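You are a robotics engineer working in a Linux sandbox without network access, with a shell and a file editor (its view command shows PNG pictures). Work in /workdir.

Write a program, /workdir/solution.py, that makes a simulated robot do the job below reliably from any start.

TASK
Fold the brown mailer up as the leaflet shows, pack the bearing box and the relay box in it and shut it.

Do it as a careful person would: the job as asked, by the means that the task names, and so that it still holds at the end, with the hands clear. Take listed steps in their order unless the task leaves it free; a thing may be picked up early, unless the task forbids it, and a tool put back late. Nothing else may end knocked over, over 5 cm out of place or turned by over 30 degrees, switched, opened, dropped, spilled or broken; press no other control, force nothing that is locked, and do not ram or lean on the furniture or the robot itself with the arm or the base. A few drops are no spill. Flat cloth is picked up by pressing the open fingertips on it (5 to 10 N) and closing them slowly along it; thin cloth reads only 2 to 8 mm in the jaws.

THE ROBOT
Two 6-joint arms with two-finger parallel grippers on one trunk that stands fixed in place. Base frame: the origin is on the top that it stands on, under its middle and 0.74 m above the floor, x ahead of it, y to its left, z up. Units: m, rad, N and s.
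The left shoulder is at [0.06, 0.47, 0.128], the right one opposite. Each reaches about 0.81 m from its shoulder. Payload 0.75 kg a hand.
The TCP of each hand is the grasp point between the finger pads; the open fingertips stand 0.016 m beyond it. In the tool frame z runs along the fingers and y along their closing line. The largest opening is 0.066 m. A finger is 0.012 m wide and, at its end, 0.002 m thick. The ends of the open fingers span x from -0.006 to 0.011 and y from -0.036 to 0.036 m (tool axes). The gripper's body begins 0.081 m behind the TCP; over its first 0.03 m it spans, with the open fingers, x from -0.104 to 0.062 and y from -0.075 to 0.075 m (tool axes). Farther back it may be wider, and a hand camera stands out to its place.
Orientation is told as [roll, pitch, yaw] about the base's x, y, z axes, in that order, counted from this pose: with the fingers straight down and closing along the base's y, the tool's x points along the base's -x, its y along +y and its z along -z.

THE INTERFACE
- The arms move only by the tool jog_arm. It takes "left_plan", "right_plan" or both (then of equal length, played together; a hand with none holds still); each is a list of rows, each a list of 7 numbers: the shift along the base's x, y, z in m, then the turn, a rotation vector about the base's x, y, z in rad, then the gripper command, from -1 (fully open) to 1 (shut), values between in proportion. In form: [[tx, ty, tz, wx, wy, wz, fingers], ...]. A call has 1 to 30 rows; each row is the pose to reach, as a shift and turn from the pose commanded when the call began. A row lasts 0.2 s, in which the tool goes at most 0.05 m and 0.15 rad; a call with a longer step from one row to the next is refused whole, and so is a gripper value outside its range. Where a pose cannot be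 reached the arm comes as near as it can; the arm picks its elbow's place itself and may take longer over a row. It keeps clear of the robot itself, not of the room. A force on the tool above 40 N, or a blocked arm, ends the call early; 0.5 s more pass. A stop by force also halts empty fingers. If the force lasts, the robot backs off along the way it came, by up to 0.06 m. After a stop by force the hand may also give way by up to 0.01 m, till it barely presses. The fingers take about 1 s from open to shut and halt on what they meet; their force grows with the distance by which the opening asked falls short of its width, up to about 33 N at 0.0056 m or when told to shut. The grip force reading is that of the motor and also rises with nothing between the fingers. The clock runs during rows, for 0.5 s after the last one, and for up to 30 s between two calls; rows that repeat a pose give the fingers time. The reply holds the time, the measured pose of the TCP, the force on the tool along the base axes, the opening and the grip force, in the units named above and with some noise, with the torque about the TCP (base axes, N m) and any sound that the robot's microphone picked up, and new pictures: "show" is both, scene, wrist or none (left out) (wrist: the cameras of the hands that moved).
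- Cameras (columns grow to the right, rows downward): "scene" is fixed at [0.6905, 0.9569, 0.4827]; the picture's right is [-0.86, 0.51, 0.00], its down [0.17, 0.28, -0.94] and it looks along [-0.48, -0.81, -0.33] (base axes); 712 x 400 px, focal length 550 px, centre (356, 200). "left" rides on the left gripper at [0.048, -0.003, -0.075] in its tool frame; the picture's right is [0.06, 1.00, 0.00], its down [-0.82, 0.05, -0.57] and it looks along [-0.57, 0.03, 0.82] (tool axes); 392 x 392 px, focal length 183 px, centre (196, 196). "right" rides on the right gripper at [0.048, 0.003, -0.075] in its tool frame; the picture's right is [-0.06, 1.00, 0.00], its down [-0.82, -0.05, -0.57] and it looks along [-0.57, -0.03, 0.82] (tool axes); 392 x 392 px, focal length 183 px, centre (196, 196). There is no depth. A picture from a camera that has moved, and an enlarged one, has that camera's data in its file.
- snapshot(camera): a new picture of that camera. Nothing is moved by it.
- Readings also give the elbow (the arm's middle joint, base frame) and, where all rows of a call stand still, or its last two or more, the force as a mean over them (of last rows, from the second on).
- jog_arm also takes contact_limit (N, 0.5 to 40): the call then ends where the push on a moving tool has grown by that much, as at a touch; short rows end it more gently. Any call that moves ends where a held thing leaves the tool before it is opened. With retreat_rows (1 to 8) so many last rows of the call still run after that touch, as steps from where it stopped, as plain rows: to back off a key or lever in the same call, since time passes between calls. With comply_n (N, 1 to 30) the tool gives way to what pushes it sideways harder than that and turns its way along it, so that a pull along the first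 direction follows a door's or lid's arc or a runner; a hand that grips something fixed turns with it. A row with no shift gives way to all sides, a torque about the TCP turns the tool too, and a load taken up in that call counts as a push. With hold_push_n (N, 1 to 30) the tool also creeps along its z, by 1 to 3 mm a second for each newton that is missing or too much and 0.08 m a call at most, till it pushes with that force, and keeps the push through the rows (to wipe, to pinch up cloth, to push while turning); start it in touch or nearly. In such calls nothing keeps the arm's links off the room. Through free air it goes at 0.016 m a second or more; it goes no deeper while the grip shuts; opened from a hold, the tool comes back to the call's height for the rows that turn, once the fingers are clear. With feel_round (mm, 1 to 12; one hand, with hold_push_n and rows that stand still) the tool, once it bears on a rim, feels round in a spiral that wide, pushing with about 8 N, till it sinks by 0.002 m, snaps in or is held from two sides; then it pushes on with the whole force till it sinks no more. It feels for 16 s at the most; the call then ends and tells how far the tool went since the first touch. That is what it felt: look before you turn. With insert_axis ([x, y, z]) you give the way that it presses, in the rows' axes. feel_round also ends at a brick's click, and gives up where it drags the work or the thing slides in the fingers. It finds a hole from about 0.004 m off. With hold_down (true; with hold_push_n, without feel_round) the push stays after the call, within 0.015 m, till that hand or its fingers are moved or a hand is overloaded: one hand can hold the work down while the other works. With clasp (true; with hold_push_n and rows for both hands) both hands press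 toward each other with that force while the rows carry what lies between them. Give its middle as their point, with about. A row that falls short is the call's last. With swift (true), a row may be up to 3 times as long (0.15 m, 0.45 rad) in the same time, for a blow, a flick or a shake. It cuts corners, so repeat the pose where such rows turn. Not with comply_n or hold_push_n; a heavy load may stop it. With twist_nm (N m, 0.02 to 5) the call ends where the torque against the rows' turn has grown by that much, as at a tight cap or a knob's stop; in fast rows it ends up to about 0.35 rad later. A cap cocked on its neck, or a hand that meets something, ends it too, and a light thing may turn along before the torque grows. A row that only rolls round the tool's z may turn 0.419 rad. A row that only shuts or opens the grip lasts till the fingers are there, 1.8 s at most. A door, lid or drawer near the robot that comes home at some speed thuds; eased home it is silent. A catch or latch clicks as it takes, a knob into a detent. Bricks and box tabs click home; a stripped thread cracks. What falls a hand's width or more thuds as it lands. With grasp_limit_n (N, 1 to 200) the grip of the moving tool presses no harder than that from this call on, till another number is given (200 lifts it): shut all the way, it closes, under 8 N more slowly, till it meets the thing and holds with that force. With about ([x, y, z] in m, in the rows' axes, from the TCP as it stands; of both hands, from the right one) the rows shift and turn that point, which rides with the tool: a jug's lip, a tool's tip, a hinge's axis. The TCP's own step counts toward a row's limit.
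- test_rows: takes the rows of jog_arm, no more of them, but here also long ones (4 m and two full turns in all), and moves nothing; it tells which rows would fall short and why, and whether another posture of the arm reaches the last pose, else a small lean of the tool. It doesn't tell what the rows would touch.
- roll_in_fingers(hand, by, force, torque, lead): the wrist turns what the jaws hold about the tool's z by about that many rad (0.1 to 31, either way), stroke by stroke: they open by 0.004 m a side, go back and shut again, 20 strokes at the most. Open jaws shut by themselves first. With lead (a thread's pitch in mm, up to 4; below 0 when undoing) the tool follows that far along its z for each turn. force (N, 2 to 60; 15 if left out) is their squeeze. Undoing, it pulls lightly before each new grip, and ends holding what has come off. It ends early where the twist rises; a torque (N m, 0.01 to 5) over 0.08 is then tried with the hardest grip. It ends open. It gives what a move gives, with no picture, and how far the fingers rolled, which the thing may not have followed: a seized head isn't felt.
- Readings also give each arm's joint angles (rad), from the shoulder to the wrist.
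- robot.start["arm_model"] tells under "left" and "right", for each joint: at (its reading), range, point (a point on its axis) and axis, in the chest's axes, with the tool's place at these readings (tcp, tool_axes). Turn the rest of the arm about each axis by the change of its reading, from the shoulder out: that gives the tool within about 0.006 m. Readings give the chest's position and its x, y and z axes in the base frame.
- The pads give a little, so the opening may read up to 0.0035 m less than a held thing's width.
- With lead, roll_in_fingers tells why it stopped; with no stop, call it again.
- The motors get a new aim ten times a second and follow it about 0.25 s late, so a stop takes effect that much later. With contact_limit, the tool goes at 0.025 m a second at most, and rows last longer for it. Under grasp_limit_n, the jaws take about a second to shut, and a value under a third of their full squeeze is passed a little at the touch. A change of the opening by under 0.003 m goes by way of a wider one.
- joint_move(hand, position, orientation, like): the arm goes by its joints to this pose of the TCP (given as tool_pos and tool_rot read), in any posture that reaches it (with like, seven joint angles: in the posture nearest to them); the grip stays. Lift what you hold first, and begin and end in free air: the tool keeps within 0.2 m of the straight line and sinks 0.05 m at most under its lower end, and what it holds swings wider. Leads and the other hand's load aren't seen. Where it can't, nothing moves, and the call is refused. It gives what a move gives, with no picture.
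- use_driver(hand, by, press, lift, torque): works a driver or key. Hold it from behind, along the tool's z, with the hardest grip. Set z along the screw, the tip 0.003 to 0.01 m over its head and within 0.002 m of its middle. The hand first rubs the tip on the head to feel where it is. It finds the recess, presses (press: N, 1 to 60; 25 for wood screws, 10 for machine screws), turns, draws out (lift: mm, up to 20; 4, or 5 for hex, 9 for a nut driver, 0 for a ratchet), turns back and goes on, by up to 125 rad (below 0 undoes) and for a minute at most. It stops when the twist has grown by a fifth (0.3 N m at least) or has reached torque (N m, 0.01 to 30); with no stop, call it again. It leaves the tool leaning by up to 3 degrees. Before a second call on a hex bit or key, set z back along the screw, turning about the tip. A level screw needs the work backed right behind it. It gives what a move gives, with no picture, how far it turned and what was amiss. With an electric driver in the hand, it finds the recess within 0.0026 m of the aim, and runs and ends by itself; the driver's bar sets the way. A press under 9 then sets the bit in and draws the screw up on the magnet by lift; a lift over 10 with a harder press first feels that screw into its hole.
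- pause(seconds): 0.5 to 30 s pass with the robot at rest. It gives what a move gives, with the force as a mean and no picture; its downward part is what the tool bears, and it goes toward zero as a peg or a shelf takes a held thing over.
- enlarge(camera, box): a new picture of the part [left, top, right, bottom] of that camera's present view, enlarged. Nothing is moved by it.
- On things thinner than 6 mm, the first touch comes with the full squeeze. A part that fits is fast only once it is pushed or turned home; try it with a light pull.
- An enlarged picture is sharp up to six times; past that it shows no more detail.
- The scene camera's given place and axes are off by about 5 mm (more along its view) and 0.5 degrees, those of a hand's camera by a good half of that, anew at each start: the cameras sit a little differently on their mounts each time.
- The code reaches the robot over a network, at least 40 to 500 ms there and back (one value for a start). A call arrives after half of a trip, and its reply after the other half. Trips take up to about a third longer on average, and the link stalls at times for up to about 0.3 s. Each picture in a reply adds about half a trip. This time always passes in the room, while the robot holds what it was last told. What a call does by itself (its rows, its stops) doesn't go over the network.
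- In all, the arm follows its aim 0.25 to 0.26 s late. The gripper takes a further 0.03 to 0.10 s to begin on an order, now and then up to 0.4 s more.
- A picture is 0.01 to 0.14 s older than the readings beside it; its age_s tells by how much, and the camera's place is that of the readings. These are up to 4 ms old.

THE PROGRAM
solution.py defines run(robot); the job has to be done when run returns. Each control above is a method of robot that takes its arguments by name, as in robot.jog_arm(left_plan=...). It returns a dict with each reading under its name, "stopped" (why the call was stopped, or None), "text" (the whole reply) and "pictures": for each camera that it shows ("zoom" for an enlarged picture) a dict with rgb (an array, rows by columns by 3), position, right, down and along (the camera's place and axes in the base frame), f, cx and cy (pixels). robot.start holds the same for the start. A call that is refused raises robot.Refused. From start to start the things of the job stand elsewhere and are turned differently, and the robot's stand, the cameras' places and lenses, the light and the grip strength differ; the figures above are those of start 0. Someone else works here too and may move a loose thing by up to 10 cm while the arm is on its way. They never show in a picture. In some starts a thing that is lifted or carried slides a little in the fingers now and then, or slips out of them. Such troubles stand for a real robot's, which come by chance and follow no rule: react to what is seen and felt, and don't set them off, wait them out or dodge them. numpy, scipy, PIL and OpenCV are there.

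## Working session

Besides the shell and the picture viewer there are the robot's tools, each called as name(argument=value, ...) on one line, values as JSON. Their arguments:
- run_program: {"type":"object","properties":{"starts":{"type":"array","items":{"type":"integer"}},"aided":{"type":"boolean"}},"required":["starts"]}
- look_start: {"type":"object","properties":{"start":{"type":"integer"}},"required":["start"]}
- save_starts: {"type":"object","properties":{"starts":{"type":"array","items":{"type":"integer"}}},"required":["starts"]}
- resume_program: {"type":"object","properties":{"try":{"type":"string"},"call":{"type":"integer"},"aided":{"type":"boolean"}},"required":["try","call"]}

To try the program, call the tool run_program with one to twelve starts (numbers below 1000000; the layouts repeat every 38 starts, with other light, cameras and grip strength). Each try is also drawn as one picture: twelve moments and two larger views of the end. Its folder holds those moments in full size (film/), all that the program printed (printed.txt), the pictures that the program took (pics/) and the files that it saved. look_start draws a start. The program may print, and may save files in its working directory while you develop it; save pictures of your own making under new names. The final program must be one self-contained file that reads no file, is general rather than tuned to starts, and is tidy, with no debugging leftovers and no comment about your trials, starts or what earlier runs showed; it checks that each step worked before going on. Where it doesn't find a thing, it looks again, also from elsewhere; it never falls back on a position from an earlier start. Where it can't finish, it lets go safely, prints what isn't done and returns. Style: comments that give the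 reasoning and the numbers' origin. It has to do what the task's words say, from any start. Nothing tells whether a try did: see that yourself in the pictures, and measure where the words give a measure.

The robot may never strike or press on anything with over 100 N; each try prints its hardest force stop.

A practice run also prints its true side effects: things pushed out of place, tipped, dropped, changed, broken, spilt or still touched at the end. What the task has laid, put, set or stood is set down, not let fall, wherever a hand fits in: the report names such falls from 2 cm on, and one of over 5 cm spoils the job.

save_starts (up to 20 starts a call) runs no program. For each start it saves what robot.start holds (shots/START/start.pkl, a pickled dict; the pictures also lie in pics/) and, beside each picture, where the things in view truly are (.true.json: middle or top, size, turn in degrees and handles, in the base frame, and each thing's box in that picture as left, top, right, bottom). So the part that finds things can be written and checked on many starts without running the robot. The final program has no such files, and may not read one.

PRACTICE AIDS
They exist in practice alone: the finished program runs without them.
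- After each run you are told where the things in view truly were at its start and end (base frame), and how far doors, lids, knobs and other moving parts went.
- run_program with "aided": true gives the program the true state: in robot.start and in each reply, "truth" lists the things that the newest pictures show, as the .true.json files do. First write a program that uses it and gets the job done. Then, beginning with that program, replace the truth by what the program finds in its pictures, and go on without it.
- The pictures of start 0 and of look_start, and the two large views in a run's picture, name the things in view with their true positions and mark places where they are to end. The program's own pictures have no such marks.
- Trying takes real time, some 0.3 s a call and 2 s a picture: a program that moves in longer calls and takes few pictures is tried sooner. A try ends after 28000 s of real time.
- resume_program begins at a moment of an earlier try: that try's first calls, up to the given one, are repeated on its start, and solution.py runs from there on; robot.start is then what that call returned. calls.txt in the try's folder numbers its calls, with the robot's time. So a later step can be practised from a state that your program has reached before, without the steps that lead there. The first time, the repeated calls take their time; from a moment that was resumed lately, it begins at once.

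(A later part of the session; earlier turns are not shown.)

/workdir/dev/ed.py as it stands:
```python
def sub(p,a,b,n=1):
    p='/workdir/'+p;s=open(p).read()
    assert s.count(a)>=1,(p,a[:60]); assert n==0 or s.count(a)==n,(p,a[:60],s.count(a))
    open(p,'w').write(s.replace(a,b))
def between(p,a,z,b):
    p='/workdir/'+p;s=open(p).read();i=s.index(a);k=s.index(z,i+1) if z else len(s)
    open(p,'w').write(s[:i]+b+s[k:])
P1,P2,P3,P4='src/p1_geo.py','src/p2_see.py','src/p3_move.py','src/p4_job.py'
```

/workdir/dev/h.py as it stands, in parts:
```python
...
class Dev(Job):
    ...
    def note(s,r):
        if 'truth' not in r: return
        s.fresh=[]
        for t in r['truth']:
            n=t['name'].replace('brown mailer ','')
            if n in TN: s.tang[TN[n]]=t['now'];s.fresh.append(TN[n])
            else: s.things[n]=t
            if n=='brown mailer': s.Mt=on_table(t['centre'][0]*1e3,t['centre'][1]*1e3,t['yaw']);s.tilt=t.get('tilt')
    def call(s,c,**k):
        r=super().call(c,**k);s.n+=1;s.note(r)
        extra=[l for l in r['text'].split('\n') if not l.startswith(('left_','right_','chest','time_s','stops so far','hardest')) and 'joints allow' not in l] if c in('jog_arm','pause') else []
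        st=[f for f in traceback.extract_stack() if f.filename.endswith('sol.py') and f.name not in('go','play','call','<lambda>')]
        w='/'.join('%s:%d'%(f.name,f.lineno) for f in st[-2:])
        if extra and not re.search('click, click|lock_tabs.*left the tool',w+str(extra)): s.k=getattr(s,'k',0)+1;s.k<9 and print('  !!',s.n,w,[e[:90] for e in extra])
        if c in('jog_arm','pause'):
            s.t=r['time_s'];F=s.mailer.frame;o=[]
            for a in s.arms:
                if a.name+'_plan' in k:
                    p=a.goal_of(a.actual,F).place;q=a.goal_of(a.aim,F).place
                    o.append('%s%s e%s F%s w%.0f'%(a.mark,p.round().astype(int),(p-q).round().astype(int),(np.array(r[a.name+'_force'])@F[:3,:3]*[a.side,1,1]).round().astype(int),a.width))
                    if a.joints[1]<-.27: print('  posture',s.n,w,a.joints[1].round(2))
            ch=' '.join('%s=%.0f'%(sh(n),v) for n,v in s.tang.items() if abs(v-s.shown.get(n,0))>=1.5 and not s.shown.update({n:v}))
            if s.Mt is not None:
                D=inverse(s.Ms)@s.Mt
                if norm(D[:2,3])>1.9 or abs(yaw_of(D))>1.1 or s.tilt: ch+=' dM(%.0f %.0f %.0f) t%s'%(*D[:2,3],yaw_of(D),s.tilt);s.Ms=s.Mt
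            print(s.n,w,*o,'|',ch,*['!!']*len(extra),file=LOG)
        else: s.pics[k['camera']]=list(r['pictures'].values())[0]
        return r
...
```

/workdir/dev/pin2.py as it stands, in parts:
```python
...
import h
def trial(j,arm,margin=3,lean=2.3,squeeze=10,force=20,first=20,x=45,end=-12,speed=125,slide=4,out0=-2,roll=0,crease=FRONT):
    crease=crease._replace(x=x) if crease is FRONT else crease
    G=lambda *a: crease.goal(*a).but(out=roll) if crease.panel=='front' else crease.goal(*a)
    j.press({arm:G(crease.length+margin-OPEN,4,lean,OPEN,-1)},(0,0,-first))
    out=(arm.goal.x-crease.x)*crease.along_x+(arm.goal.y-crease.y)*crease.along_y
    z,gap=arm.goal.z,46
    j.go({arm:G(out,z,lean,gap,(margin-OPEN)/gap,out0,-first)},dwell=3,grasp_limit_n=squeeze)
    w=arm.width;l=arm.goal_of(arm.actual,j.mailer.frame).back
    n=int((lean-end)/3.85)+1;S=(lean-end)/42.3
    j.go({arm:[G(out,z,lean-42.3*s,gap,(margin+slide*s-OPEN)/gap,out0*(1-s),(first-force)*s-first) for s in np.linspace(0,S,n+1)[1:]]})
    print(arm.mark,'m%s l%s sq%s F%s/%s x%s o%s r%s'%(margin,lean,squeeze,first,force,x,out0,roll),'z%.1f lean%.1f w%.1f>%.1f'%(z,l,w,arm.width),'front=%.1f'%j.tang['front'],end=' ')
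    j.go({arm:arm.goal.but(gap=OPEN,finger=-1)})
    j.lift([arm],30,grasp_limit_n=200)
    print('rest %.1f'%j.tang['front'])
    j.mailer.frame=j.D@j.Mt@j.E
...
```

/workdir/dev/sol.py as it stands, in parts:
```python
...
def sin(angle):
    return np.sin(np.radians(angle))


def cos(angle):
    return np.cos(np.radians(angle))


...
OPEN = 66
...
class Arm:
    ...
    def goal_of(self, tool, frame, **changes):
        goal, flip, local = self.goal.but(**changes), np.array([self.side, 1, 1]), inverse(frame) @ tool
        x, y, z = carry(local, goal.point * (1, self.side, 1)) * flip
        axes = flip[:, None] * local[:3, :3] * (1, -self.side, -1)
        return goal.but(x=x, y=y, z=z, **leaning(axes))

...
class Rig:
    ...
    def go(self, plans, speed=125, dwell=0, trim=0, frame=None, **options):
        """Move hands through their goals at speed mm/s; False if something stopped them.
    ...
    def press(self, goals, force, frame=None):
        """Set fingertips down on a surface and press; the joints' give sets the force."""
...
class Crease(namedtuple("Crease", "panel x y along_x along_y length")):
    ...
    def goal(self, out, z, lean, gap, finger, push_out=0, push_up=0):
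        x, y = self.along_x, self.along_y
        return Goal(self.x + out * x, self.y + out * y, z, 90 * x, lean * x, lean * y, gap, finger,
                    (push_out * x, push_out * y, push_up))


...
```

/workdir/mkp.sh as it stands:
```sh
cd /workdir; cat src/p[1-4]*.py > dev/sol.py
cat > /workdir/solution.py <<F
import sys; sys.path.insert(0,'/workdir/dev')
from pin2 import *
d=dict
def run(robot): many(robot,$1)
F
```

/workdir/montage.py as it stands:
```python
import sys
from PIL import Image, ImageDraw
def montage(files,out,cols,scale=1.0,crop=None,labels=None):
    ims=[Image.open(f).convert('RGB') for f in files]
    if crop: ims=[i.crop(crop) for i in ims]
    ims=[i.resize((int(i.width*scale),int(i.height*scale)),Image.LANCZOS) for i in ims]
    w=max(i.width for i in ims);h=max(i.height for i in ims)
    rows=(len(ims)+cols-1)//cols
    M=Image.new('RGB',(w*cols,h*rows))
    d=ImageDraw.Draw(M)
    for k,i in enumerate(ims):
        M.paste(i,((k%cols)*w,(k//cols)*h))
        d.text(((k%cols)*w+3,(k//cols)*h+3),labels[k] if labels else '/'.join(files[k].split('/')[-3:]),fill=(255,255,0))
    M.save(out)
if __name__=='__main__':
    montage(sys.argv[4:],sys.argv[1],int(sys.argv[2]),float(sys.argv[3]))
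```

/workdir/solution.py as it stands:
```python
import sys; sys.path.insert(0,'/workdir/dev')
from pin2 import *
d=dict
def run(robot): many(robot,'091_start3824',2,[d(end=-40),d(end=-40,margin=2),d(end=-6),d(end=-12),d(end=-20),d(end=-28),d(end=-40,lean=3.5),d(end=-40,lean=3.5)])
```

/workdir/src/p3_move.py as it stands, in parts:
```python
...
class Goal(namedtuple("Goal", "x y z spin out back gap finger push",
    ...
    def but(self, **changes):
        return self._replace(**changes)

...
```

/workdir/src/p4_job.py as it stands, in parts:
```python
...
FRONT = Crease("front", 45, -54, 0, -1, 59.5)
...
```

```bash
cd /workdir && python3 - <<'E'
import sys; sys.path.insert(0,'dev')
from ed import *
between('dev/pin2.py',"            if j.tang['front']>1:","    h.go(","            if j.tang['front']>9: return\n")
E
sh mkp.sh "'091_start3824',2,[d(end=-40,squeeze=14),d(end=-40,squeeze=14,force=26,first=26),d(end=-40,lean=3.5),d(end=-40,squeeze=18,force=26,first=26)]"
```

```text
(no output)
```

resume_program(try="091_start3824", call=51, aided=true)

```text
start 3824: the program ran to its end; ended at 136 s after 23 calls; force stops 0; side effects: none; picture: runs/094_start3824/film.png
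truly, at the start (base frame, m): brown mailer middle [0.215, 0.056, 0.002], turned 81.0 degrees; bearing box middle [0.029, -0.282, 0.008], turned -16.0 degrees; brown mailer inside top [0.211, 0.057, 0.003], turned 81.0 degrees; relay box middle [0.172, 0.332, 0.009], turned 53.0 degrees; brown mailer left front ear middle [0.278, -0.069, 0.002], turned to -0.0 degrees (shut 90.0, open 0.0); brown mailer front wall middle [0.297, 0.043, 0.002], turned to 0.0 degrees (shut 90.0, open 0.0); brown mailer right inner wall middle [0.245, 0.242, 0.002], turned to 0.0 degrees (shut 90.0, open 0.0); brown mailer right wall top middle [0.24, 0.21, 0.002], turned to 0.0 degrees (shut 90.0, open 0.0); brown mailer right front ear middle [0.314, 0.156, 0.002], turned to -0.0 degrees (shut 90.0, open 0.0); brown mailer left outer wall middle [0.196, -0.065, 0.002], turned to -0.0 degrees (shut 90.0, open 0.0); brown mailer right outer wall middle [0.235, 0.178, 0.002], turned to -0.0 degrees (shut 90.0, open 0.0); brown mailer left wall top middle [0.191, -0.098, 0.002], turned to 0.0 degrees (shut 90.0, open 0.0); brown mailer left inner wall middle [0.186, -0.129, 0.002], turned to 0.0 degrees (shut 90.0, open 0.0); brown mailer right back ear middle [0.152, 0.181, 0.002], turned to 0.0 degrees (shut 90.0, open 0.0); brown mailer left back ear middle [0.116, -0.043, 0.002], turned to 0.0 degrees (shut 90.0, open 0.0); brown mailer back wall middle [0.133, 0.07, 0.002], turned to -0.0 degrees (shut 90.0, open 0.0)
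truly, at the end (base frame, m): brown mailer middle [0.222, 0.006, 0.002], turned 87.0 degrees; bearing box middle [0.029, -0.282, 0.008], turned -16.0 degrees; brown mailer inside top [0.218, 0.006, 0.003], turned 87.0 degrees; relay box middle [0.172, 0.332, 0.009], turned 53.0 degrees; brown mailer front wall middle [0.304, 0.002, 0.012], turned to 20.2 degrees (shut 90.0, open 0.0); brown mailer right front ear middle [0.308, 0.115, 0.011], turned to 0.1 degrees (shut 90.0, open 0.0); brown mailer right outer wall middle [0.228, 0.128, 0.002], turned to 0.5 degrees (shut 90.0, open 0.0); brown mailer right wall top middle [0.23, 0.161, 0.002], turned to 0.9 degrees (shut 90.0, open 0.0); brown mailer left wall top middle [0.215, -0.15, 0.002], turned to 0.3 degrees (shut 90.0, open 0.0); brown mailer left inner wall middle [0.213, -0.182, 0.002], turned to -0.0 degrees (shut 90.0, open 0.0); brown mailer left outer wall middle [0.216, -0.117, 0.002], turned to 0.2 degrees (shut 90.0, open 0.0); brown mailer left front ear middle [0.297, -0.112, 0.011], turned to 0.0 degrees (shut 90.0, open 0.0); brown mailer back wall middle [0.139, 0.01, 0.002], turned to -0.1 degrees (shut 90.0, open 0.0); brown mailer right inner wall middle [0.231, 0.193, 0.003], turned to -0.0 degrees (shut 90.0, open 0.0); brown mailer right back ear middle [0.146, 0.123, 0.002], turned to 0.1 degrees (shut 90.0, open 0.0); brown mailer left back ear middle [0.135, -0.104, 0.002], turned to 0.0 degrees (shut 90.0, open 0.0)
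truly, parts that move: brown mailer left front ear turns from 90 (shut) to 0 (open) degrees: -0 at the start, -0 to -0 on the way, 0 at the end; brown mailer front wall turns from 90 (shut) to 0 (open) degrees: 0 at the start, 0 to 51.7 on the way, 20.2 at the end; brown mailer right inner wall turns from 90 (shut) to 0 (open) degrees: 0 at the start, 0 to 0 on the way, -0 at the end; brown mailer right wall top turns from 90 (shut) to 0 (open) degrees: 0 at the start, 0 to 1.1 on the way, 0.9 at the end; brown mailer right front ear turns from 90 (shut) to 0 (open) degrees: -0 at the start, -0 to 0.1 on the way, 0.1 at the end; brown mailer left outer wall turns from 90 (shut) to 0 (open) degrees: -0 at the start, -0 to 0.2 on the way, 0.2 at the end; brown mailer right outer wall turns from 90 (shut) to 0 (open) degrees: -0 at the start, -0 to 0.8 on the way, 0.5 at the end; brown mailer left wall top turns from 90 (shut) to 0 (open) degrees: 0 at the start, 0 to 0.4 on the way, 0.3 at the end
```

```bash
cd /workdir && cat runs/094_start3824/out.txt
```

```text
+ m3 l2.3 sq14 F20/20 x45 o-2 r0 z3.2 lean-1.9 w62.4>44.4 front=0.1 rest 0.1
+ m3 l2.3 sq14 F26/26 x45 o-2 r0 z3.2 lean-1.9 w62.2>44.0 front=8.8 rest 8.8
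+ m3 l3.5 sq10 F20/20 x45 o-2 r0 z3.7 lean-2.9 w60.5>55.3 front=51.7 rest 20.2
```

```bash
cd /workdir && sh mkp.sh "'091_start3824',2,[d(end=-40,lean=3.5),d(end=-40,lean=3.5,margin=2),d(end=-40,lean=4.7,margin=2),d(end=-40,lean=4.7,margin=1)]"
```

```text
(no output)
```

resume_program(try="091_start3824", call=51, aided=true)

```text
start 3824: the program ran to its end; ended at 105 s after 7 calls; force stops 0; side effects: none; picture: runs/095_start3824/film.png
truly, at the start (base frame, m): brown mailer middle [0.215, 0.056, 0.002], turned 81.0 degrees; bearing box middle [0.029, -0.282, 0.008], turned -16.0 degrees; brown mailer inside top [0.211, 0.057, 0.003], turned 81.0 degrees; relay box middle [0.172, 0.332, 0.009], turned 53.0 degrees; brown mailer left front ear middle [0.278, -0.069, 0.002], turned to -0.0 degrees (shut 90.0, open 0.0); brown mailer front wall middle [0.297, 0.043, 0.002], turned to 0.0 degrees (shut 90.0, open 0.0); brown mailer right inner wall middle [0.245, 0.242, 0.002], turned to 0.0 degrees (shut 90.0, open 0.0); brown mailer right wall top middle [0.24, 0.21, 0.002], turned to 0.0 degrees (shut 90.0, open 0.0); brown mailer right front ear middle [0.314, 0.156, 0.002], turned to -0.0 degrees (shut 90.0, open 0.0); brown mailer left outer wall middle [0.196, -0.065, 0.002], turned to -0.0 degrees (shut 90.0, open 0.0); brown mailer right outer wall middle [0.235, 0.178, 0.002], turned to -0.0 degrees (shut 90.0, open 0.0); brown mailer left wall top middle [0.191, -0.098, 0.002], turned to 0.0 degrees (shut 90.0, open 0.0); brown mailer left inner wall middle [0.186, -0.129, 0.002], turned to 0.0 degrees (shut 90.0, open 0.0); brown mailer right back ear middle [0.152, 0.181, 0.002], turned to 0.0 degrees (shut 90.0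, open 0.0); brown mailer left back ear middle [0.116, -0.043, 0.002], turned to 0.0 degrees (shut 90.0, open 0.0); brown mailer back wall middle [0.133, 0.07, 0.002], turned to -0.0 degrees (shut 90.0, open 0.0)
truly, at the end (base frame, m): brown mailer middle [0.221, 0.007, 0.002], turned 88.0 degrees; bearing box middle [0.029, -0.282, 0.008], turned -16.0 degrees; brown mailer inside top [0.217, 0.007, 0.003], turned 88.0 degrees; relay box middle [0.172, 0.332, 0.009], turned 53.0 degrees; brown mailer front wall middle [0.304, 0.003, 0.006], turned to 9.2 degrees (shut 90.0, open 0.0); brown mailer right front ear middle [0.308, 0.117, 0.006], turned to 0.1 degrees (shut 90.0, open 0.0); brown mailer right outer wall middle [0.226, 0.129, 0.002], turned to 0.4 degrees (shut 90.0, open 0.0); brown mailer right wall top middle [0.228, 0.162, 0.002], turned to 0.9 degrees (shut 90.0, open 0.0); brown mailer left wall top middle [0.214, -0.149, 0.002], turned to 0.4 degrees (shut 90.0, open 0.0); brown mailer left inner wall middle [0.213, -0.181, 0.002], turned to 0.0 degrees (shut 90.0, open 0.0); brown mailer left outer wall middle [0.216, -0.116, 0.002], turned to 0.1 degrees (shut 90.0, open 0.0); brown mailer left front ear middle [0.298, -0.111, 0.006], turned to 0.0 degrees (shut 90.0, open 0.0); brown mailer back wall middle [0.137, 0.01, 0.002], turned to -0.1 degrees (shut 90.0, open 0.0); brown mailer right inner wall middle [0.229, 0.194, 0.003], turned to -0.0 degrees (shut 90.0, open 0.0); brown mailer left back ear middle [0.134, -0.103, 0.002], turned to 0.1 degrees (shut 90.0, open 0.0); brown mailer right back ear middle [0.144, 0.124, 0.002], turned to 0.1 degrees (shut 90.0, open 0.0)
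truly, parts that move: brown mailer left front ear turns from 90 (shut) to 0 (open) degrees: -0 at the start, -0 to -0 on the way, 0 at the end; brown mailer front wall turns from 90 (shut) to 0 (open) degrees: 0 at the start, 0 to 9.2 on the way, 9.2 at the end; brown mailer right inner wall turns from 90 (shut) to 0 (open) degrees: 0 at the start, 0 to 0 on the way, -0 at the end; brown mailer right wall top turns from 90 (shut) to 0 (open) degrees: 0 at the start, 0 to 1.1 on the way, 0.9 at the end; brown mailer right front ear turns from 90 (shut) to 0 (open) degrees: -0 at the start, -0 to 0.1 on the way, 0.1 at the end; brown mailer left outer wall turns from 90 (shut) to 0 (open) degrees: -0 at the start, -0 to 0.1 on the way, 0.1 at the end; brown mailer right outer wall turns from 90 (shut) to 0 (open) degrees: -0 at the start, -0 to 0.4 on the way, 0.4 at the end; brown mailer left wall top turns from 90 (shut) to 0 (open) degrees: 0 at the start, 0 to 0.4 on the way, 0.4 at the end
```

```bash
cd /workdir && cat runs/095_start3824/out.txt; for r in 074_start94 074_start82 076_start92 076_start90 076_start86 085_start23; do echo $r $(grep -o 'ok1@[0-9]*' runs/$r/out.txt); done
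```

```text
+ m3 l3.5 sq10 F20/20 x45 o-2 r0 z3.8 lean-2.9 w60.5>45.1 front=9.2 rest 9.2
074_start94 ok1@59
074_start82 ok1@66
076_start92 ok1@52
076_start90 ok1@111
076_start86 ok1@58
085_start23 ok1@59
```

```bash
cd /workdir && sed -i 's/speed=125,slide=4/rate=3.85,slide=4/; s#n=int((lean-end)/3.85)+1#n=int((lean-end)/rate)+1#' dev/pin2.py && sh mkp.sh "'091_start3824',2,[d(end=-40,rate=7.3),d(end=-40,lean=3.5,rate=7.4),d(end=-40,lean=4.7,margin=2),d(end=-40,lean=4.7,margin=1)]"
```

```text
(no output)
```

resume_program(try="091_start3824", call=51, aided=true)

```text
start 3824: the program ran to its end; ended at 147 s after 30 calls; force stops 0; side effects: none; picture: runs/096_start3824/film.png
truly, at the start (base frame, m): brown mailer middle [0.215, 0.056, 0.002], turned 81.0 degrees; bearing box middle [0.029, -0.282, 0.008], turned -16.0 degrees; brown mailer inside top [0.211, 0.057, 0.003], turned 81.0 degrees; relay box middle [0.172, 0.332, 0.009], turned 53.0 degrees; brown mailer left front ear middle [0.278, -0.069, 0.002], turned to -0.0 degrees (shut 90.0, open 0.0); brown mailer front wall middle [0.297, 0.043, 0.002], turned to 0.0 degrees (shut 90.0, open 0.0); brown mailer right inner wall middle [0.245, 0.242, 0.002], turned to 0.0 degrees (shut 90.0, open 0.0); brown mailer right wall top middle [0.24, 0.21, 0.002], turned to 0.0 degrees (shut 90.0, open 0.0); brown mailer right front ear middle [0.314, 0.156, 0.002], turned to -0.0 degrees (shut 90.0, open 0.0); brown mailer left outer wall middle [0.196, -0.065, 0.002], turned to -0.0 degrees (shut 90.0, open 0.0); brown mailer right outer wall middle [0.235, 0.178, 0.002], turned to -0.0 degrees (shut 90.0, open 0.0); brown mailer left wall top middle [0.191, -0.098, 0.002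], turned to 0.0 degrees (shut 90.0, open 0.0); brown mailer left inner wall middle [0.186, -0.129, 0.002], turned to 0.0 degrees (shut 90.0, open 0.0); brown mailer right back ear middle [0.152, 0.181, 0.002], turned to 0.0 degrees (shut 90.0, open 0.0); brown mailer left back ear middle [0.116, -0.043, 0.002], turned to 0.0 degrees (shut 90.0, open 0.0); brown mailer back wall middle [0.133, 0.07, 0.002], turned to -0.0 degrees (shut 90.0, open 0.0)
truly, at the end (base frame, m): brown mailer middle [0.218, 0.009, 0.002], turned 90.0 degrees; bearing box middle [0.029, -0.282, 0.008], turned -16.0 degrees; brown mailer inside top [0.214, 0.009, 0.003], turned 90.0 degrees; relay box middle [0.172, 0.332, 0.009], turned 53.0 degrees; brown mailer front wall middle [0.301, 0.009, 0.004], turned to 4.6 degrees (shut 90.0, open 0.0); brown mailer right front ear middle [0.3, 0.122, 0.004], turned to 0.2 degrees (shut 90.0, open 0.0); brown mailer right outer wall middle [0.218, 0.132, 0.002], turned to 0.4 degrees (shut 90.0, open 0.0); brown mailer right wall top middle [0.218, 0.165, 0.002], turned to 0.7 degrees (shut 90.0, open 0.0); brown mailer left wall top middle [0.218, -0.147, 0.002], turned to 0.3 degrees (shut 90.0, open 0.0); brown mailer left inner wall middle [0.218, -0.179, 0.002], turned to -0.0 degrees (shut 90.0, open 0.0); brown mailer left outer wall middle [0.218, -0.114, 0.002], turned to 0.1 degrees (shut 90.0, open 0.0); brown mailer left front ear middle [0.3, -0.105, 0.004], turned to 0.2 degrees (shut 90.0, open 0.0); brown mailer back wall middle [0.134, 0.008, 0.002], turned to -0.2 degrees (shut 90.0, open 0.0); brown mailer right inner wall middle [0.218, 0.197, 0.003], turned to -0.0 degrees (shut 90.0, open 0.0); brown mailer right back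 ear middle [0.136, 0.122, 0.002], turned to 0.3 degrees (shut 90.0, open 0.0); brown mailer left back ear middle [0.136, -0.105, 0.002], turned to 0.1 degrees (shut 90.0, open 0.0)
truly, parts that move: brown mailer left front ear turns from 90 (shut) to 0 (open) degrees: -0 at the start, -0 to 0.2 on the way, 0.2 at the end; brown mailer front wall turns from 90 (shut) to 0 (open) degrees: 0 at the start, 0 to 4.6 on the way, 4.6 at the end; brown mailer right inner wall turns from 90 (shut) to 0 (open) degrees: 0 at the start, 0 to 0 on the way, -0 at the end; brown mailer right wall top turns from 90 (shut) to 0 (open) degrees: 0 at the start, 0 to 1.1 on the way, 0.7 at the end; brown mailer right front ear turns from 90 (shut) to 0 (open) degrees: -0 at the start, -0 to 0.2 on the way, 0.2 at the end; brown mailer left outer wall turns from 90 (shut) to 0 (open) degrees: -0 at the start, -0 to 0.2 on the way, 0.1 at the end; brown mailer right outer wall turns from 90 (shut) to 0 (open) degrees: -0 at the start, -0 to 0.9 on the way, 0.4 at the end; brown mailer left wall top turns from 90 (shut) to 0 (open) degrees: 0 at the start, 0 to 0.4 on the way, 0.3 at the end
```

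```bash
cd /workdir && cat runs/096_start3824/out.txt
```

```text
+ m3 l2.3 sq10 F20/20 x45 o-2 r0 z3.1 lean-2.1 w62.6>45.6 front=0.1 rest 0.1
+ m3 l3.5 sq10 F20/20 x45 o-2 r0 z4.0 lean-2.8 w60.4>44.9 front=0.2 rest 0.2
+ m2 l4.7 sq10 F20/20 x45 o-2 r0 z5.2 lean-3.3 w52.7>44.2 front=0.0 rest 0.0
+ m1 l4.7 sq10 F20/20 x45 o-2 r0 z5.1 lean-3.0 w55.1>44.9 front=4.1 rest 4.6
```

```bash
cd /workdir && sh mkp.sh "'091_start3824',2,[d(end=-40,rate=1.5),d(end=-40,lean=3,rate=1.5),d(end=-40,lean=3,rate=.75)]"
```

```text
(no output)
```

resume_program(try="091_start3824", call=51, aided=true)

```text
start 3824: the program ran to its end; ended at 152 s after 24 calls; force stops 0; side effects: none; picture: runs/097_start3824/film.png
truly, at the start (base frame, m): brown mailer middle [0.215, 0.056, 0.002], turned 81.0 degrees; bearing box middle [0.029, -0.282, 0.008], turned -16.0 degrees; brown mailer inside top [0.211, 0.057, 0.003], turned 81.0 degrees; relay box middle [0.172, 0.332, 0.009], turned 53.0 degrees; brown mailer left front ear middle [0.278, -0.069, 0.002], turned to -0.0 degrees (shut 90.0, open 0.0); brown mailer front wall middle [0.297, 0.043, 0.002], turned to 0.0 degrees (shut 90.0, open 0.0); brown mailer right inner wall middle [0.245, 0.242, 0.002], turned to 0.0 degrees (shut 90.0, open 0.0); brown mailer right wall top middle [0.24, 0.21, 0.002], turned to 0.0 degrees (shut 90.0, open 0.0); brown mailer right front ear middle [0.314, 0.156, 0.002], turned to -0.0 degrees (shut 90.0, open 0.0); brown mailer left outer wall middle [0.196, -0.065, 0.002], turned to -0.0 degrees (shut 90.0, open 0.0); brown mailer right outer wall middle [0.235, 0.178, 0.002], turned to -0.0 degrees (shut 90.0, open 0.0); brown mailer left wall top middle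 [0.191, -0.098, 0.002], turned to 0.0 degrees (shut 90.0, open 0.0); brown mailer left inner wall middle [0.186, -0.129, 0.002], turned to 0.0 degrees (shut 90.0, open 0.0); brown mailer right back ear middle [0.152, 0.181, 0.002], turned to 0.0 degrees (shut 90.0, open 0.0); brown mailer left back ear middle [0.116, -0.043, 0.002], turned to 0.0 degrees (shut 90.0, open 0.0); brown mailer back wall middle [0.133, 0.07, 0.002], turned to -0.0 degrees (shut 90.0, open 0.0)
truly, at the end (base frame, m): brown mailer middle [0.222, 0.006, 0.002], turned 87.0 degrees; bearing box middle [0.029, -0.282, 0.008], turned -16.0 degrees; brown mailer inside top [0.218, 0.006, 0.003], turned 87.0 degrees; relay box middle [0.172, 0.332, 0.009], turned 53.0 degrees; brown mailer front wall middle [0.303, 0.002, 0.012], turned to 21.0 degrees (shut 90.0, open 0.0); brown mailer right front ear middle [0.307, 0.115, 0.012], turned to 0.1 degrees (shut 90.0, open 0.0); brown mailer right outer wall middle [0.228, 0.129, 0.002], turned to 0.3 degrees (shut 90.0, open 0.0); brown mailer right wall top middle [0.229, 0.162, 0.002], turned to 0.9 degrees (shut 90.0, open 0.0); brown mailer left wall top middle [0.214, -0.15, 0.002], turned to 0.3 degrees (shut 90.0, open 0.0); brown mailer left inner wall middle [0.212, -0.182, 0.002], turned to -0.0 degrees (shut 90.0, open 0.0); brown mailer left outer wall middle [0.216, -0.117, 0.002], turned to 0.1 degrees (shut 90.0, open 0.0); brown mailer left front ear middle [0.296, -0.112, 0.012], turned to 0.1 degrees (shut 90.0, open 0.0); brown mailer back wall middle [0.138, 0.01, 0.002], turned to -0.1 degrees (shut 90.0, open 0.0); brown mailer right inner wall middle [0.231, 0.194, 0.003], turned to -0.0 degrees (shut 90.0, open 0.0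); brown mailer right back ear middle [0.145, 0.123, 0.002], turned to 0.1 degrees (shut 90.0, open 0.0); brown mailer left back ear middle [0.134, -0.104, 0.002], turned to 0.0 degrees (shut 90.0, open 0.0)
truly, parts that move: brown mailer left front ear turns from 90 (shut) to 0 (open) degrees: -0 at the start, -0 to 0.1 on the way, 0.1 at the end; brown mailer front wall turns from 90 (shut) to 0 (open) degrees: 0 at the start, 0 to 50.7 on the way, 21 at the end; brown mailer right inner wall turns from 90 (shut) to 0 (open) degrees: 0 at the start, 0 to 0 on the way, -0 at the end; brown mailer right wall top turns from 90 (shut) to 0 (open) degrees: 0 at the start, 0 to 1.1 on the way, 0.9 at the end; brown mailer right front ear turns from 90 (shut) to 0 (open) degrees: -0 at the start, -0 to 0.1 on the way, 0.1 at the end; brown mailer left outer wall turns from 90 (shut) to 0 (open) degrees: -0 at the start, -0 to 0.1 on the way, 0.1 at the end; brown mailer right outer wall turns from 90 (shut) to 0 (open) degrees: -0 at the start, -0 to 0.3 on the way, 0.3 at the end; brown mailer left wall top turns from 90 (shut) to 0 (open) degrees: 0 at the start, 0 to 0.4 on the way, 0.3 at the end
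```

```bash
cd /workdir && cat runs/097_start3824/out.txt
```

```text
+ m3 l2.3 sq10 F20/20 x45 o-2 r0 z3.1 lean-2.1 w62.6>43.9 front=0.2 rest 0.2
+ m3 l3 sq10 F20/20 x45 o-2 r0 z3.2 lean-2.8 w61.2>44.4 front=8.0 rest 8.0
+ m3 l3 sq10 F20/20 x45 o-2 r0 z3.3 lean-2.7 w60.9>55.4 front=50.7 rest 21.0
```

```bash
cd /workdir && python3 - <<'E'
import sys; sys.path.insert(0,'dev')
from ed import *
between('dev/pin2.py',"    j.go({arm:[G(out,z,lean-42.3*s","    print(arm.mark","""    R=[G(out,z,lean-42.3*s,gap,(margin+slide*s-OPEN)/gap,out0*(1-s)+out1*s,(first-force)*s-first) for s in np.linspace(0,S,n+1)[1:]]
    if step:
        for g in R:
            j.go({arm:g});a=arm.goal_of(arm.actual,j.mailer.frame,gap=arm.width,finger=-1);b=arm.goal_of(arm.actual,j.mailer.frame,gap=arm.width,finger=1)
            f=j.tang['front'];r=j.lastr
            print('  aim%.1f is%.1f w%.1f f1(%.1f %.1f) f2(%.1f %.1f) edge(%.1f %.1f) front%.1f'%(g.back,a.back,arm.width,a.y,a.z,b.y,b.z,-54-59.5*cos(f),1.5+59.5*sin(f),f),r[arm.name+'_force'],r[arm.name+'_grip_force'])
            if arm.width<48: break
    else: j.go({arm:R})
""")
sub('dev/pin2.py',"roll=0,","roll=0,step=0,out1=0,")
sub('dev/h.py',"s.n+=1;s.note(r)","s.n+=1;s.note(r);s.r=r")
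sub('dev/pin2.py',"j.lastr","j.r")
E
sh mkp.sh "'091_start3824',2,[d(end=-40,rate=3,step=1),d(end=-40,rate=3,step=1,out0=-8,out1=-8)]"
```

```text
(no output)
```

resume_program(try="091_start3824", call=51, aided=true)

```text
start 3824: the program ran to its end; ended at 122 s after 20 calls; force stops 0; side effects: none; picture: runs/098_start3824/film.png
truly, at the start (base frame, m): brown mailer middle [0.215, 0.056, 0.002], turned 81.0 degrees; bearing box middle [0.029, -0.282, 0.008], turned -16.0 degrees; brown mailer inside top [0.211, 0.057, 0.003], turned 81.0 degrees; relay box middle [0.172, 0.332, 0.009], turned 53.0 degrees; brown mailer left front ear middle [0.278, -0.069, 0.002], turned to -0.0 degrees (shut 90.0, open 0.0); brown mailer front wall middle [0.297, 0.043, 0.002], turned to 0.0 degrees (shut 90.0, open 0.0); brown mailer right inner wall middle [0.245, 0.242, 0.002], turned to 0.0 degrees (shut 90.0, open 0.0); brown mailer right wall top middle [0.24, 0.21, 0.002], turned to 0.0 degrees (shut 90.0, open 0.0); brown mailer right front ear middle [0.314, 0.156, 0.002], turned to -0.0 degrees (shut 90.0, open 0.0); brown mailer left outer wall middle [0.196, -0.065, 0.002], turned to -0.0 degrees (shut 90.0, open 0.0); brown mailer right outer wall middle [0.235, 0.178, 0.002], turned to -0.0 degrees (shut 90.0, open 0.0); brown mailer left wall top middle [0.191, -0.098, 0.002], turned to 0.0 degrees (shut 90.0, open 0.0); brown mailer left inner wall middle [0.186, -0.129, 0.002], turned to 0.0 degrees (shut 90.0, open 0.0); brown mailer right back ear middle [0.152, 0.181, 0.002], turned to 0.0 degrees (shut 90.0, open 0.0); brown mailer left back ear middle [0.116, -0.043, 0.002], turned to 0.0 degrees (shut 90.0, open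 0.0); brown mailer back wall middle [0.133, 0.07, 0.002], turned to -0.0 degrees (shut 90.0, open 0.0)
truly, at the end (base frame, m): brown mailer middle [0.206, 0.006, 0.002], turned 88.0 degrees; bearing box middle [0.029, -0.282, 0.008], turned -16.0 degrees; brown mailer inside top [0.202, 0.006, 0.003], turned 88.0 degrees; relay box middle [0.172, 0.332, 0.009], turned 53.0 degrees; brown mailer front wall middle [0.289, 0.002, 0.002], turned to 0.4 degrees (shut 90.0, open 0.0); brown mailer right front ear middle [0.293, 0.116, 0.002], turned to 0.9 degrees (shut 90.0, open 0.0); brown mailer right outer wall middle [0.211, 0.129, 0.002], turned to 0.7 degrees (shut 90.0, open 0.0); brown mailer right wall top middle [0.213, 0.162, 0.002], turned to 0.5 degrees (shut 90.0, open 0.0); brown mailer left wall top middle [0.2, -0.15, 0.002], turned to 0.1 degrees (shut 90.0, open 0.0); brown mailer left inner wall middle [0.198, -0.182, 0.002], turned to -0.0 degrees (shut 90.0, open 0.0); brown mailer left outer wall middle [0.201, -0.117, 0.002], turned to 0.3 degrees (shut 90.0, open 0.0); brown mailer left front ear middle [0.283, -0.111, 0.002], turned to 0.4 degrees (shut 90.0, open 0.0); brown mailer right inner wall middle [0.214, 0.194, 0.003], turned to -0.1 degrees (shut 90.0, open 0.0); brown mailer back wall middle [0.123, 0.01, 0.002], turned to 0.0 degrees (shut 90.0, open 0.0); brown mailer right back ear middle [0.129, 0.123, 0.002], turned to 0.4 degrees (shut 90.0, open 0.0); brown mailer left back ear middle [0.119, -0.104, 0.002], turned to 0.1 degrees (shut 90.0, open 0.0)
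truly, parts that move: brown mailer left front ear turns from 90 (shut) to 0 (open) degrees: -0 at the start, -0 to 0.4 on the way, 0.4 at the end; brown mailer front wall turns from 90 (shut) to 0 (open) degrees: 0 at the start, 0 to 12.5 on the way, 0.4 at the end; brown mailer right inner wall turns from 90 (shut) to 0 (open) degrees: 0 at the start, -0.1 to 0 on the way, -0.1 at the end; brown mailer right wall top turns from 90 (shut) to 0 (open) degrees: 0 at the start, 0 to 1.1 on the way, 0.5 at the end; brown mailer right front ear turns from 90 (shut) to 0 (open) degrees: -0 at the start, -0 to 0.9 on the way, 0.9 at the end; brown mailer left outer wall turns from 90 (shut) to 0 (open) degrees: -0 at the start, -0 to 0.4 on the way, 0.3 at the end; brown mailer right outer wall turns from 90 (shut) to 0 (open) degrees: -0 at the start, -0 to 0.9 on the way, 0.7 at the end; brown mailer left wall top turns from 90 (shut) to 0 (open) degrees: 0 at the start, 0 to 0.4 on the way, 0.1 at the end
```

```bash
cd /workdir && cat runs/098_start3824/out.txt
```

```text
  aim0.5 is0.8 w62.6 f1(-49.6 3.4) f2(-112.2 4.3) edge(-113.4 5.2) front3.6 [6.3, -8.1, 17.9] 8.4
  aim3.3 is3.7 w62.4 f1(-49.7 3.4) f2(-112.0 7.4) edge(-113.1 8.3) front6.6 [7.6, -9.8, 17.2] 8.9
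  aim6.2 is6.3 w62.2 f1(-49.6 3.4) f2(-111.5 10.3) edge(-112.7 11.2) front9.4 [7.3, -9.7, 18.0] 8.1
  aim9.0 is9.1 w62.1 f1(-49.5 3.6) f2(-110.8 13.4) edge(-112.1 14.4) front12.5 [6.7, -11.3, 17.3] 7.8
  aim11.8 is11.6 w45.2 f1(-50.1 3.6) f2(-94.4 12.6) edge(-113.5 1.6) front0.1 [-1.3, 3.1, 16.7] 0.1
+ m3 l2.3 sq10 F20/20 x45 o-2 r0 z3.1 lean-2.0 w62.6>45.2 front=0.1 rest 0.2
  aim0.5 is0.4 w61.4 f1(-42.4 3.6) f2(-103.8 4.1) edge(-113.4 4.5) front2.9 [9.0, -0.3, 21.1] 8.1
  aim3.3 is3.0 w61.4 f1(-42.2 3.6) f2(-103.6 6.7) edge(-113.2 7.2) front5.5 [12.9, -8.7, 22.5] 8.3
  aim6.2 is5.4 w46.1 f1(-40.6 3.6) f2(-86.5 8.0) edge(-113.5 1.7) front0.2 [5.0, -0.1, 22.9] 0.1
+ m3 l2.3 sq10 F20/20 x45 o-8 r0 z3.1 lean-2.1 w62.4>46.1 front=0.2 rest 0.4
```

```bash
cd /workdir && sh mkp.sh "'091_start3824',2,[d(end=-40,rate=2,step=1,squeeze=4),d(end=-40,rate=2,step=1,squeeze=6),d(end=-40,rate=2,step=1,squeeze=7.9),d(end=-40,rate=2,step=1,squeeze=14),d(end=-40,rate=2,step=1,squeeze=20)]"
```

```text
(no output)
```

resume_program(try="091_start3824", call=51, aided=true)

```text
start 3824: the program ran to its end; ended at 161 s after 53 calls; force stops 0; side effects: none; picture: runs/099_start3824/film.png
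truly, at the start (base frame, m): brown mailer middle [0.215, 0.056, 0.002], turned 81.0 degrees; bearing box middle [0.029, -0.282, 0.008], turned -16.0 degrees; brown mailer inside top [0.211, 0.057, 0.003], turned 81.0 degrees; relay box middle [0.172, 0.332, 0.009], turned 53.0 degrees; brown mailer left front ear middle [0.278, -0.069, 0.002], turned to -0.0 degrees (shut 90.0, open 0.0); brown mailer front wall middle [0.297, 0.043, 0.002], turned to 0.0 degrees (shut 90.0, open 0.0); brown mailer right inner wall middle [0.245, 0.242, 0.002], turned to 0.0 degrees (shut 90.0, open 0.0); brown mailer right wall top middle [0.24, 0.21, 0.002], turned to 0.0 degrees (shut 90.0, open 0.0); brown mailer right front ear middle [0.314, 0.156, 0.002], turned to -0.0 degrees (shut 90.0, open 0.0); brown mailer left outer wall middle [0.196, -0.065, 0.002], turned to -0.0 degrees (shut 90.0, open 0.0); brown mailer right outer wall middle [0.235, 0.178, 0.002], turned to -0.0 degrees (shut 90.0, open 0.0); brown mailer left wall top middle [0.191, -0.098, 0.002], turned to 0.0 degrees (shut 90.0, open 0.0); brown mailer left inner wall middle [0.186, -0.129, 0.002], turned to 0.0 degrees (shut 90.0, open 0.0); brown mailer right back ear middle [0.152, 0.181, 0.002], turned to 0.0 degrees (shut 90.0, open 0.0); brown mailer left back ear middle [0.116, -0.043, 0.002], turned to 0.0 degrees (shut 90.0, open 0.0); brown mailer back wall middle [0.133, 0.07, 0.002], turned to -0.0 degrees (shut 90.0, open 0.0)
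truly, at the end (base frame, m): brown mailer middle [0.219, 0.006, 0.002], turned 87.0 degrees; bearing box middle [0.029, -0.282, 0.008], turned -16.0 degrees; brown mailer inside top [0.215, 0.006, 0.003], turned 87.0 degrees; relay box middle [0.172, 0.332, 0.009], turned 53.0 degrees; brown mailer front wall middle [0.301, 0.002, 0.01], turned to 17.2 degrees (shut 90.0, open 0.0); brown mailer right front ear middle [0.305, 0.116, 0.01], turned to 0.1 degrees (shut 90.0, open 0.0); brown mailer right outer wall middle [0.225, 0.129, 0.002], turned to 0.6 degrees (shut 90.0, open 0.0); brown mailer right wall top middle [0.226, 0.162, 0.002], turned to 0.9 degrees (shut 90.0, open 0.0); brown mailer left wall top middle [0.212, -0.15, 0.002], turned to 0.3 degrees (shut 90.0, open 0.0); brown mailer left inner wall middle [0.21, -0.182, 0.002], turned to -0.0 degrees (shut 90.0, open 0.0); brown mailer left outer wall middle [0.213, -0.117, 0.002], turned to 0.0 degrees (shut 90.0, open 0.0); brown mailer left front ear middle [0.294, -0.111, 0.01], turned to 0.0 degrees (shut 90.0, open 0.0); brown mailer back wall middle [0.135, 0.01, 0.002], turned to -0.1 degrees (shut 90.0, open 0.0); brown mailer right inner wall middle [0.228, 0.194, 0.003], turned to -0.0 degrees (shut 90.0, open 0.0); brown mailer right back ear middle [0.142, 0.123, 0.002], turned to 0.1 degrees (shut 90.0, open 0.0); brown mailer left back ear middle [0.132, -0.104, 0.002], turned to 0.0 degrees (shut 90.0, open 0.0)
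truly, parts that move: brown mailer left front ear turns from 90 (shut) to 0 (open) degrees: -0 at the start, -0 to -0 on the way, 0 at the end; brown mailer front wall turns from 90 (shut) to 0 (open) degrees: 0 at the start, 0 to 42.8 on the way, 17.2 at the end; brown mailer right inner wall turns from 90 (shut) to 0 (open) degrees: 0 at the start, 0 to 0 on the way, -0 at the end; brown mailer right wall top turns from 90 (shut) to 0 (open) degrees: 0 at the start, 0 to 1.1 on the way, 0.9 at the end; brown mailer right front ear turns from 90 (shut) to 0 (open) degrees: -0 at the start, -0 to 0.1 on the way, 0.1 at the end; brown mailer left outer wall turns from 90 (shut) to 0 (open) degrees: -0 at the start, -0 to 0.1 on the way, 0 at the end; brown mailer right outer wall turns from 90 (shut) to 0 (open) degrees: -0 at the start, -0 to 0.7 on the way, 0.6 at the end; brown mailer left wall top turns from 90 (shut) to 0 (open) degrees: 0 at the start, 0 to 0.4 on the way, 0.3 at the end
```

```bash
cd /workdir && grep -B3 '^[+-]' runs/099_start3824/out.txt
```

```text
  aim1.5 is1.7 w62.6 f1(-49.7 3.4) f2(-112.3 5.3) edge(-113.3 6.2) front4.5 [7.9, -9.5, 16.9] 3.5
  aim3.5 is3.7 w62.6 f1(-49.6 3.4) f2(-112.1 7.4) edge(-113.1 8.3) front6.6 [7.6, -9.6, 18.4] 2.8
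  aim5.4 is5.4 w45.4 f1(-49.8 3.3) f2(-95.0 7.6) edge(-113.5 1.9) front0.4 [0.3, -3.1, 18.5] 0.1
+ m3 l2.3 sq4 F20/20 x45 o-2 r0 z3.1 lean-2.1 w62.7>45.4 front=0.4 rest 0.4
--
  aim11.2 is11.3 w61.2 f1(-50.3 3.6) f2(-110.4 15.7) edge(-111.5 16.7) front14.8 [6.7, -9.7, 20.0] 6.1
  aim13.1 is13.5 w61.0 f1(-50.3 3.5) f2(-109.6 17.8) edge(-110.9 18.9) front17.0 [6.0, -9.3, 18.0] 5.6
  aim15.0 is14.9 w46.2 f1(-50.7 3.9) f2(-95.4 15.8) edge(-113.5 3.0) front1.4 [-1.0, 0.3, 18.8] 0.2
+ m3 l2.3 sq6 F20/20 x45 o-2 r0 z3.3 lean-2.0 w61.7>46.2 front=1.4 rest 1.4
--
  aim36.2 is36.0 w55.8 f1(-53.5 5.0) f2(-98.6 37.8) edge(-100.4 38.8) front38.8 [2.3, -3.9, 20.9] 8.9
  aim38.1 is38.4 w55.8 f1(-53.2 4.9) f2(-97.0 39.6) edge(-98.8 40.6) front41.1 [1.0, -0.3, 27.4] 8.7
  aim40.0 is40.0 w55.8 f1(-53.0 5.1) f2(-95.7 41.0) edge(-97.7 41.9) front42.8 [-0.1, 0.4, 28.3] 9.0
+ m3 l2.3 sq7.9 F20/20 x45 o-2 r0 z3.2 lean-2.2 w62.2>55.8 front=42.8 rest 17.2
```

```bash
cd /workdir && sh mkp.sh "'091_start3824',2,[d(end=-40,squeeze=7.9),d(end=-40,squeeze=7.9,lean=3),d(end=-40,rate=2,squeeze=7.9),d(end=-40,rate=1,squeeze=7.9)]"
```

```text
(no output)
```

resume_program(try="091_start3824", call=51, aided=true)

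```text
start 3824: the program ran to its end; ended at 119 s after 14 calls; force stops 0; side effects: none; picture: runs/100_start3824/film.png
truly, at the start (base frame, m): brown mailer middle [0.215, 0.056, 0.002], turned 81.0 degrees; bearing box middle [0.029, -0.282, 0.008], turned -16.0 degrees; brown mailer inside top [0.211, 0.057, 0.003], turned 81.0 degrees; relay box middle [0.172, 0.332, 0.009], turned 53.0 degrees; brown mailer left front ear middle [0.278, -0.069, 0.002], turned to -0.0 degrees (shut 90.0, open 0.0); brown mailer front wall middle [0.297, 0.043, 0.002], turned to 0.0 degrees (shut 90.0, open 0.0); brown mailer right inner wall middle [0.245, 0.242, 0.002], turned to 0.0 degrees (shut 90.0, open 0.0); brown mailer right wall top middle [0.24, 0.21, 0.002], turned to 0.0 degrees (shut 90.0, open 0.0); brown mailer right front ear middle [0.314, 0.156, 0.002], turned to -0.0 degrees (shut 90.0, open 0.0); brown mailer left outer wall middle [0.196, -0.065, 0.002], turned to -0.0 degrees (shut 90.0, open 0.0); brown mailer right outer wall middle [0.235, 0.178, 0.002], turned to -0.0 degrees (shut 90.0, open 0.0); brown mailer left wall top middle [0.191, -0.098, 0.002], turned to 0.0 degrees (shut 90.0, open 0.0); brown mailer left inner wall middle [0.186, -0.129, 0.002], turned to 0.0 degrees (shut 90.0, open 0.0); brown mailer right back ear middle [0.152, 0.181, 0.002], turned to 0.0 degrees (shut 90.0, open 0.0); brown mailer left back ear middle [0.116, -0.043, 0.002], turned to 0.0 degrees (shut 90.0, open 0.0); brown mailer back wall middle [0.133, 0.07, 0.002], turned to -0.0 degrees (shut 90.0, open 0.0)
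truly, at the end (base frame, m): brown mailer middle [0.221, 0.006, 0.002], turned 87.0 degrees; bearing box middle [0.029, -0.282, 0.008], turned -16.0 degrees; brown mailer inside top [0.217, 0.006, 0.003], turned 87.0 degrees; relay box middle [0.172, 0.332, 0.009], turned 53.0 degrees; brown mailer front wall middle [0.303, 0.001, 0.009], turned to 15.3 degrees (shut 90.0, open 0.0); brown mailer right front ear middle [0.308, 0.115, 0.009], turned to 0.1 degrees (shut 90.0, open 0.0); brown mailer right outer wall middle [0.228, 0.128, 0.002], turned to 0.1 degrees (shut 90.0, open 0.0); brown mailer right wall top middle [0.229, 0.161, 0.002], turned to 1.0 degrees (shut 90.0, open 0.0); brown mailer left wall top middle [0.213, -0.15, 0.002], turned to 0.4 degrees (shut 90.0, open 0.0); brown mailer left inner wall middle [0.211, -0.182, 0.002], turned to -0.0 degrees (shut 90.0, open 0.0); brown mailer left outer wall middle [0.214, -0.117, 0.002], turned to 0.1 degrees (shut 90.0, open 0.0); brown mailer left front ear middle [0.296, -0.112, 0.009], turned to 0.0 degrees (shut 90.0, open 0.0); brown mailer back wall middle [0.138, 0.01, 0.002], turned to -0.0 degrees (shut 90.0, open 0.0); brown mailer right inner wall middle [0.231, 0.193, 0.002], turned to -0.0 degrees (shut 90.0, open 0.0); brown mailer right back ear middle [0.145, 0.123, 0.002], turned to 0.1 degrees (shut 90.0, open 0.0); brown mailer left back ear middle [0.133, -0.104, 0.002], turned to 0.1 degrees (shut 90.0, open 0.0)
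truly, parts that move: brown mailer left front ear turns from 90 (shut) to 0 (open) degrees: -0 at the start, -0 to -0 on the way, 0 at the end; brown mailer front wall turns from 90 (shut) to 0 (open) degrees: 0 at the start, 0 to 42.5 on the way, 15.3 at the end; brown mailer right inner wall turns from 90 (shut) to 0 (open) degrees: 0 at the start, 0 to 0 on the way, -0 at the end; brown mailer right wall top turns from 90 (shut) to 0 (open) degrees: 0 at the start, 0 to 1.1 on the way, 1 at the end; brown mailer right front ear turns from 90 (shut) to 0 (open) degrees: -0 at the start, -0 to 0.1 on the way, 0.1 at the end; brown mailer left outer wall turns from 90 (shut) to 0 (open) degrees: -0 at the start, -0 to 0.1 on the way, 0.1 at the end; brown mailer right outer wall turns from 90 (shut) to 0 (open) degrees: -0 at the start, -0 to 0.1 on the way, 0.1 at the end; brown mailer left wall top turns from 90 (shut) to 0 (open) degrees: 0 at the start, 0 to 0.4 on the way, 0.4 at the end
```

```bash
cd /workdir && cat runs/100_start3824/out.txt
```

```text
+ m3 l2.3 sq7.9 F20/20 x45 o-2 r0 z3.2 lean-1.9 w62.6>44.4 front=0.1 rest 0.1
+ m3 l3 sq7.9 F20/20 x45 o-2 r0 z3.2 lean-2.6 w62.6>55.8 front=42.5 rest 15.3
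```

```bash
cd /workdir && python3 - <<'E'
import sys; sys.path.insert(0,'dev')
from ed import *
between(P4,"        the edge, and the hand rolls about the first.","            self.go({arm: arm.goal.but(gap=OPEN, finger=-1)})",'''        the edge, and the hand rolls about the first. A lean of 2.3 degrees puts the
        second just over the table. Squeezing too lightly it slips off the edge, too
        hard it jumps it, so each try varies lean, squeeze and its margin from the edge.
        """
        name = crease.panel + ("" if crease is FRONT else arm.mark)
        for attempt in range(12):
            margin, lean = (3, 2, 4, 1, 2)[attempt % 5], (2.3, 3, 3, 3.5)[attempt % 4]
            self.press({arm: crease.goal(crease.length + margin - OPEN, 4, lean, OPEN, -1)}, (0, 0, -20))
            out = (arm.goal.x - crease.x) * crease.along_x + (arm.goal.y - crease.y) * crease.along_y
            z, gap = arm.goal.z, 46
            self.go({arm: crease.goal(out, z, lean, gap, (margin - OPEN) / gap, -2, -20)},
                    dwell=3, grasp_limit_n=squeeze * (1, 0.79, 1)[attempt % 3])
            self.go({arm: [crease.goal(out, z, lean - 42.3 * share, gap, (margin + 4 * share - OPEN) / gap,
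                                       2 * share - 2, (20 - force) * share - 20)
                           for share in np.linspace(0, 1, 12)[1:]]})
''')
E
ls runs/091_start3818/pics | tail -8; ls runs/090_start3818/pics; python3 montage.py /tmp/m.png 2 1.0 runs/091_start3818/pics/206* runs/091_start3818/pics/210* runs/090_start3818/pics/*zoom*.png runs/091_start3818/pics/218*.png
```

```text
246_zoom.json
246_zoom.png
254_left.json
254_left.png
255_zoom.json
255_zoom.png
257_zoom.json
257_zoom.png
245_zoom.json
245_zoom.png
246_left.json
246_left.png
247_right.json
247_right.pngTraceback (most recent call last):
  File "/workdir/montage.py", line 16, in <module>
    montage(sys.argv[4:],sys.argv[1],int(sys.argv[2]),float(sys.argv[3]))
    ~~~~~~~^^^^^^^^^^^^^^^^^^^^^^^^^^^^^^^^^^^^^^^^^^^^^^^^^^^^^^^^^^^^^^
  File "/workdir/montage.py", line 4, in montage
    ims=[Image.open(f).convert('RGB') for f in files]
         ~~~~~~~~~~^^^
    fp = builtins.open(filename, "rb")
FileNotFoundError: [Errno 2] No such file or directory: 'runs/091_start3818/pics/206*'
```

```bash
cd /workdir && python3 montage.py /tmp/m.png 2 0.8 $(ls runs/091_start3818/pics/*zoom.png | tail -4 | head -3) runs/090_start3818/pics/*zoom*.png
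```

```text
(no output)
```

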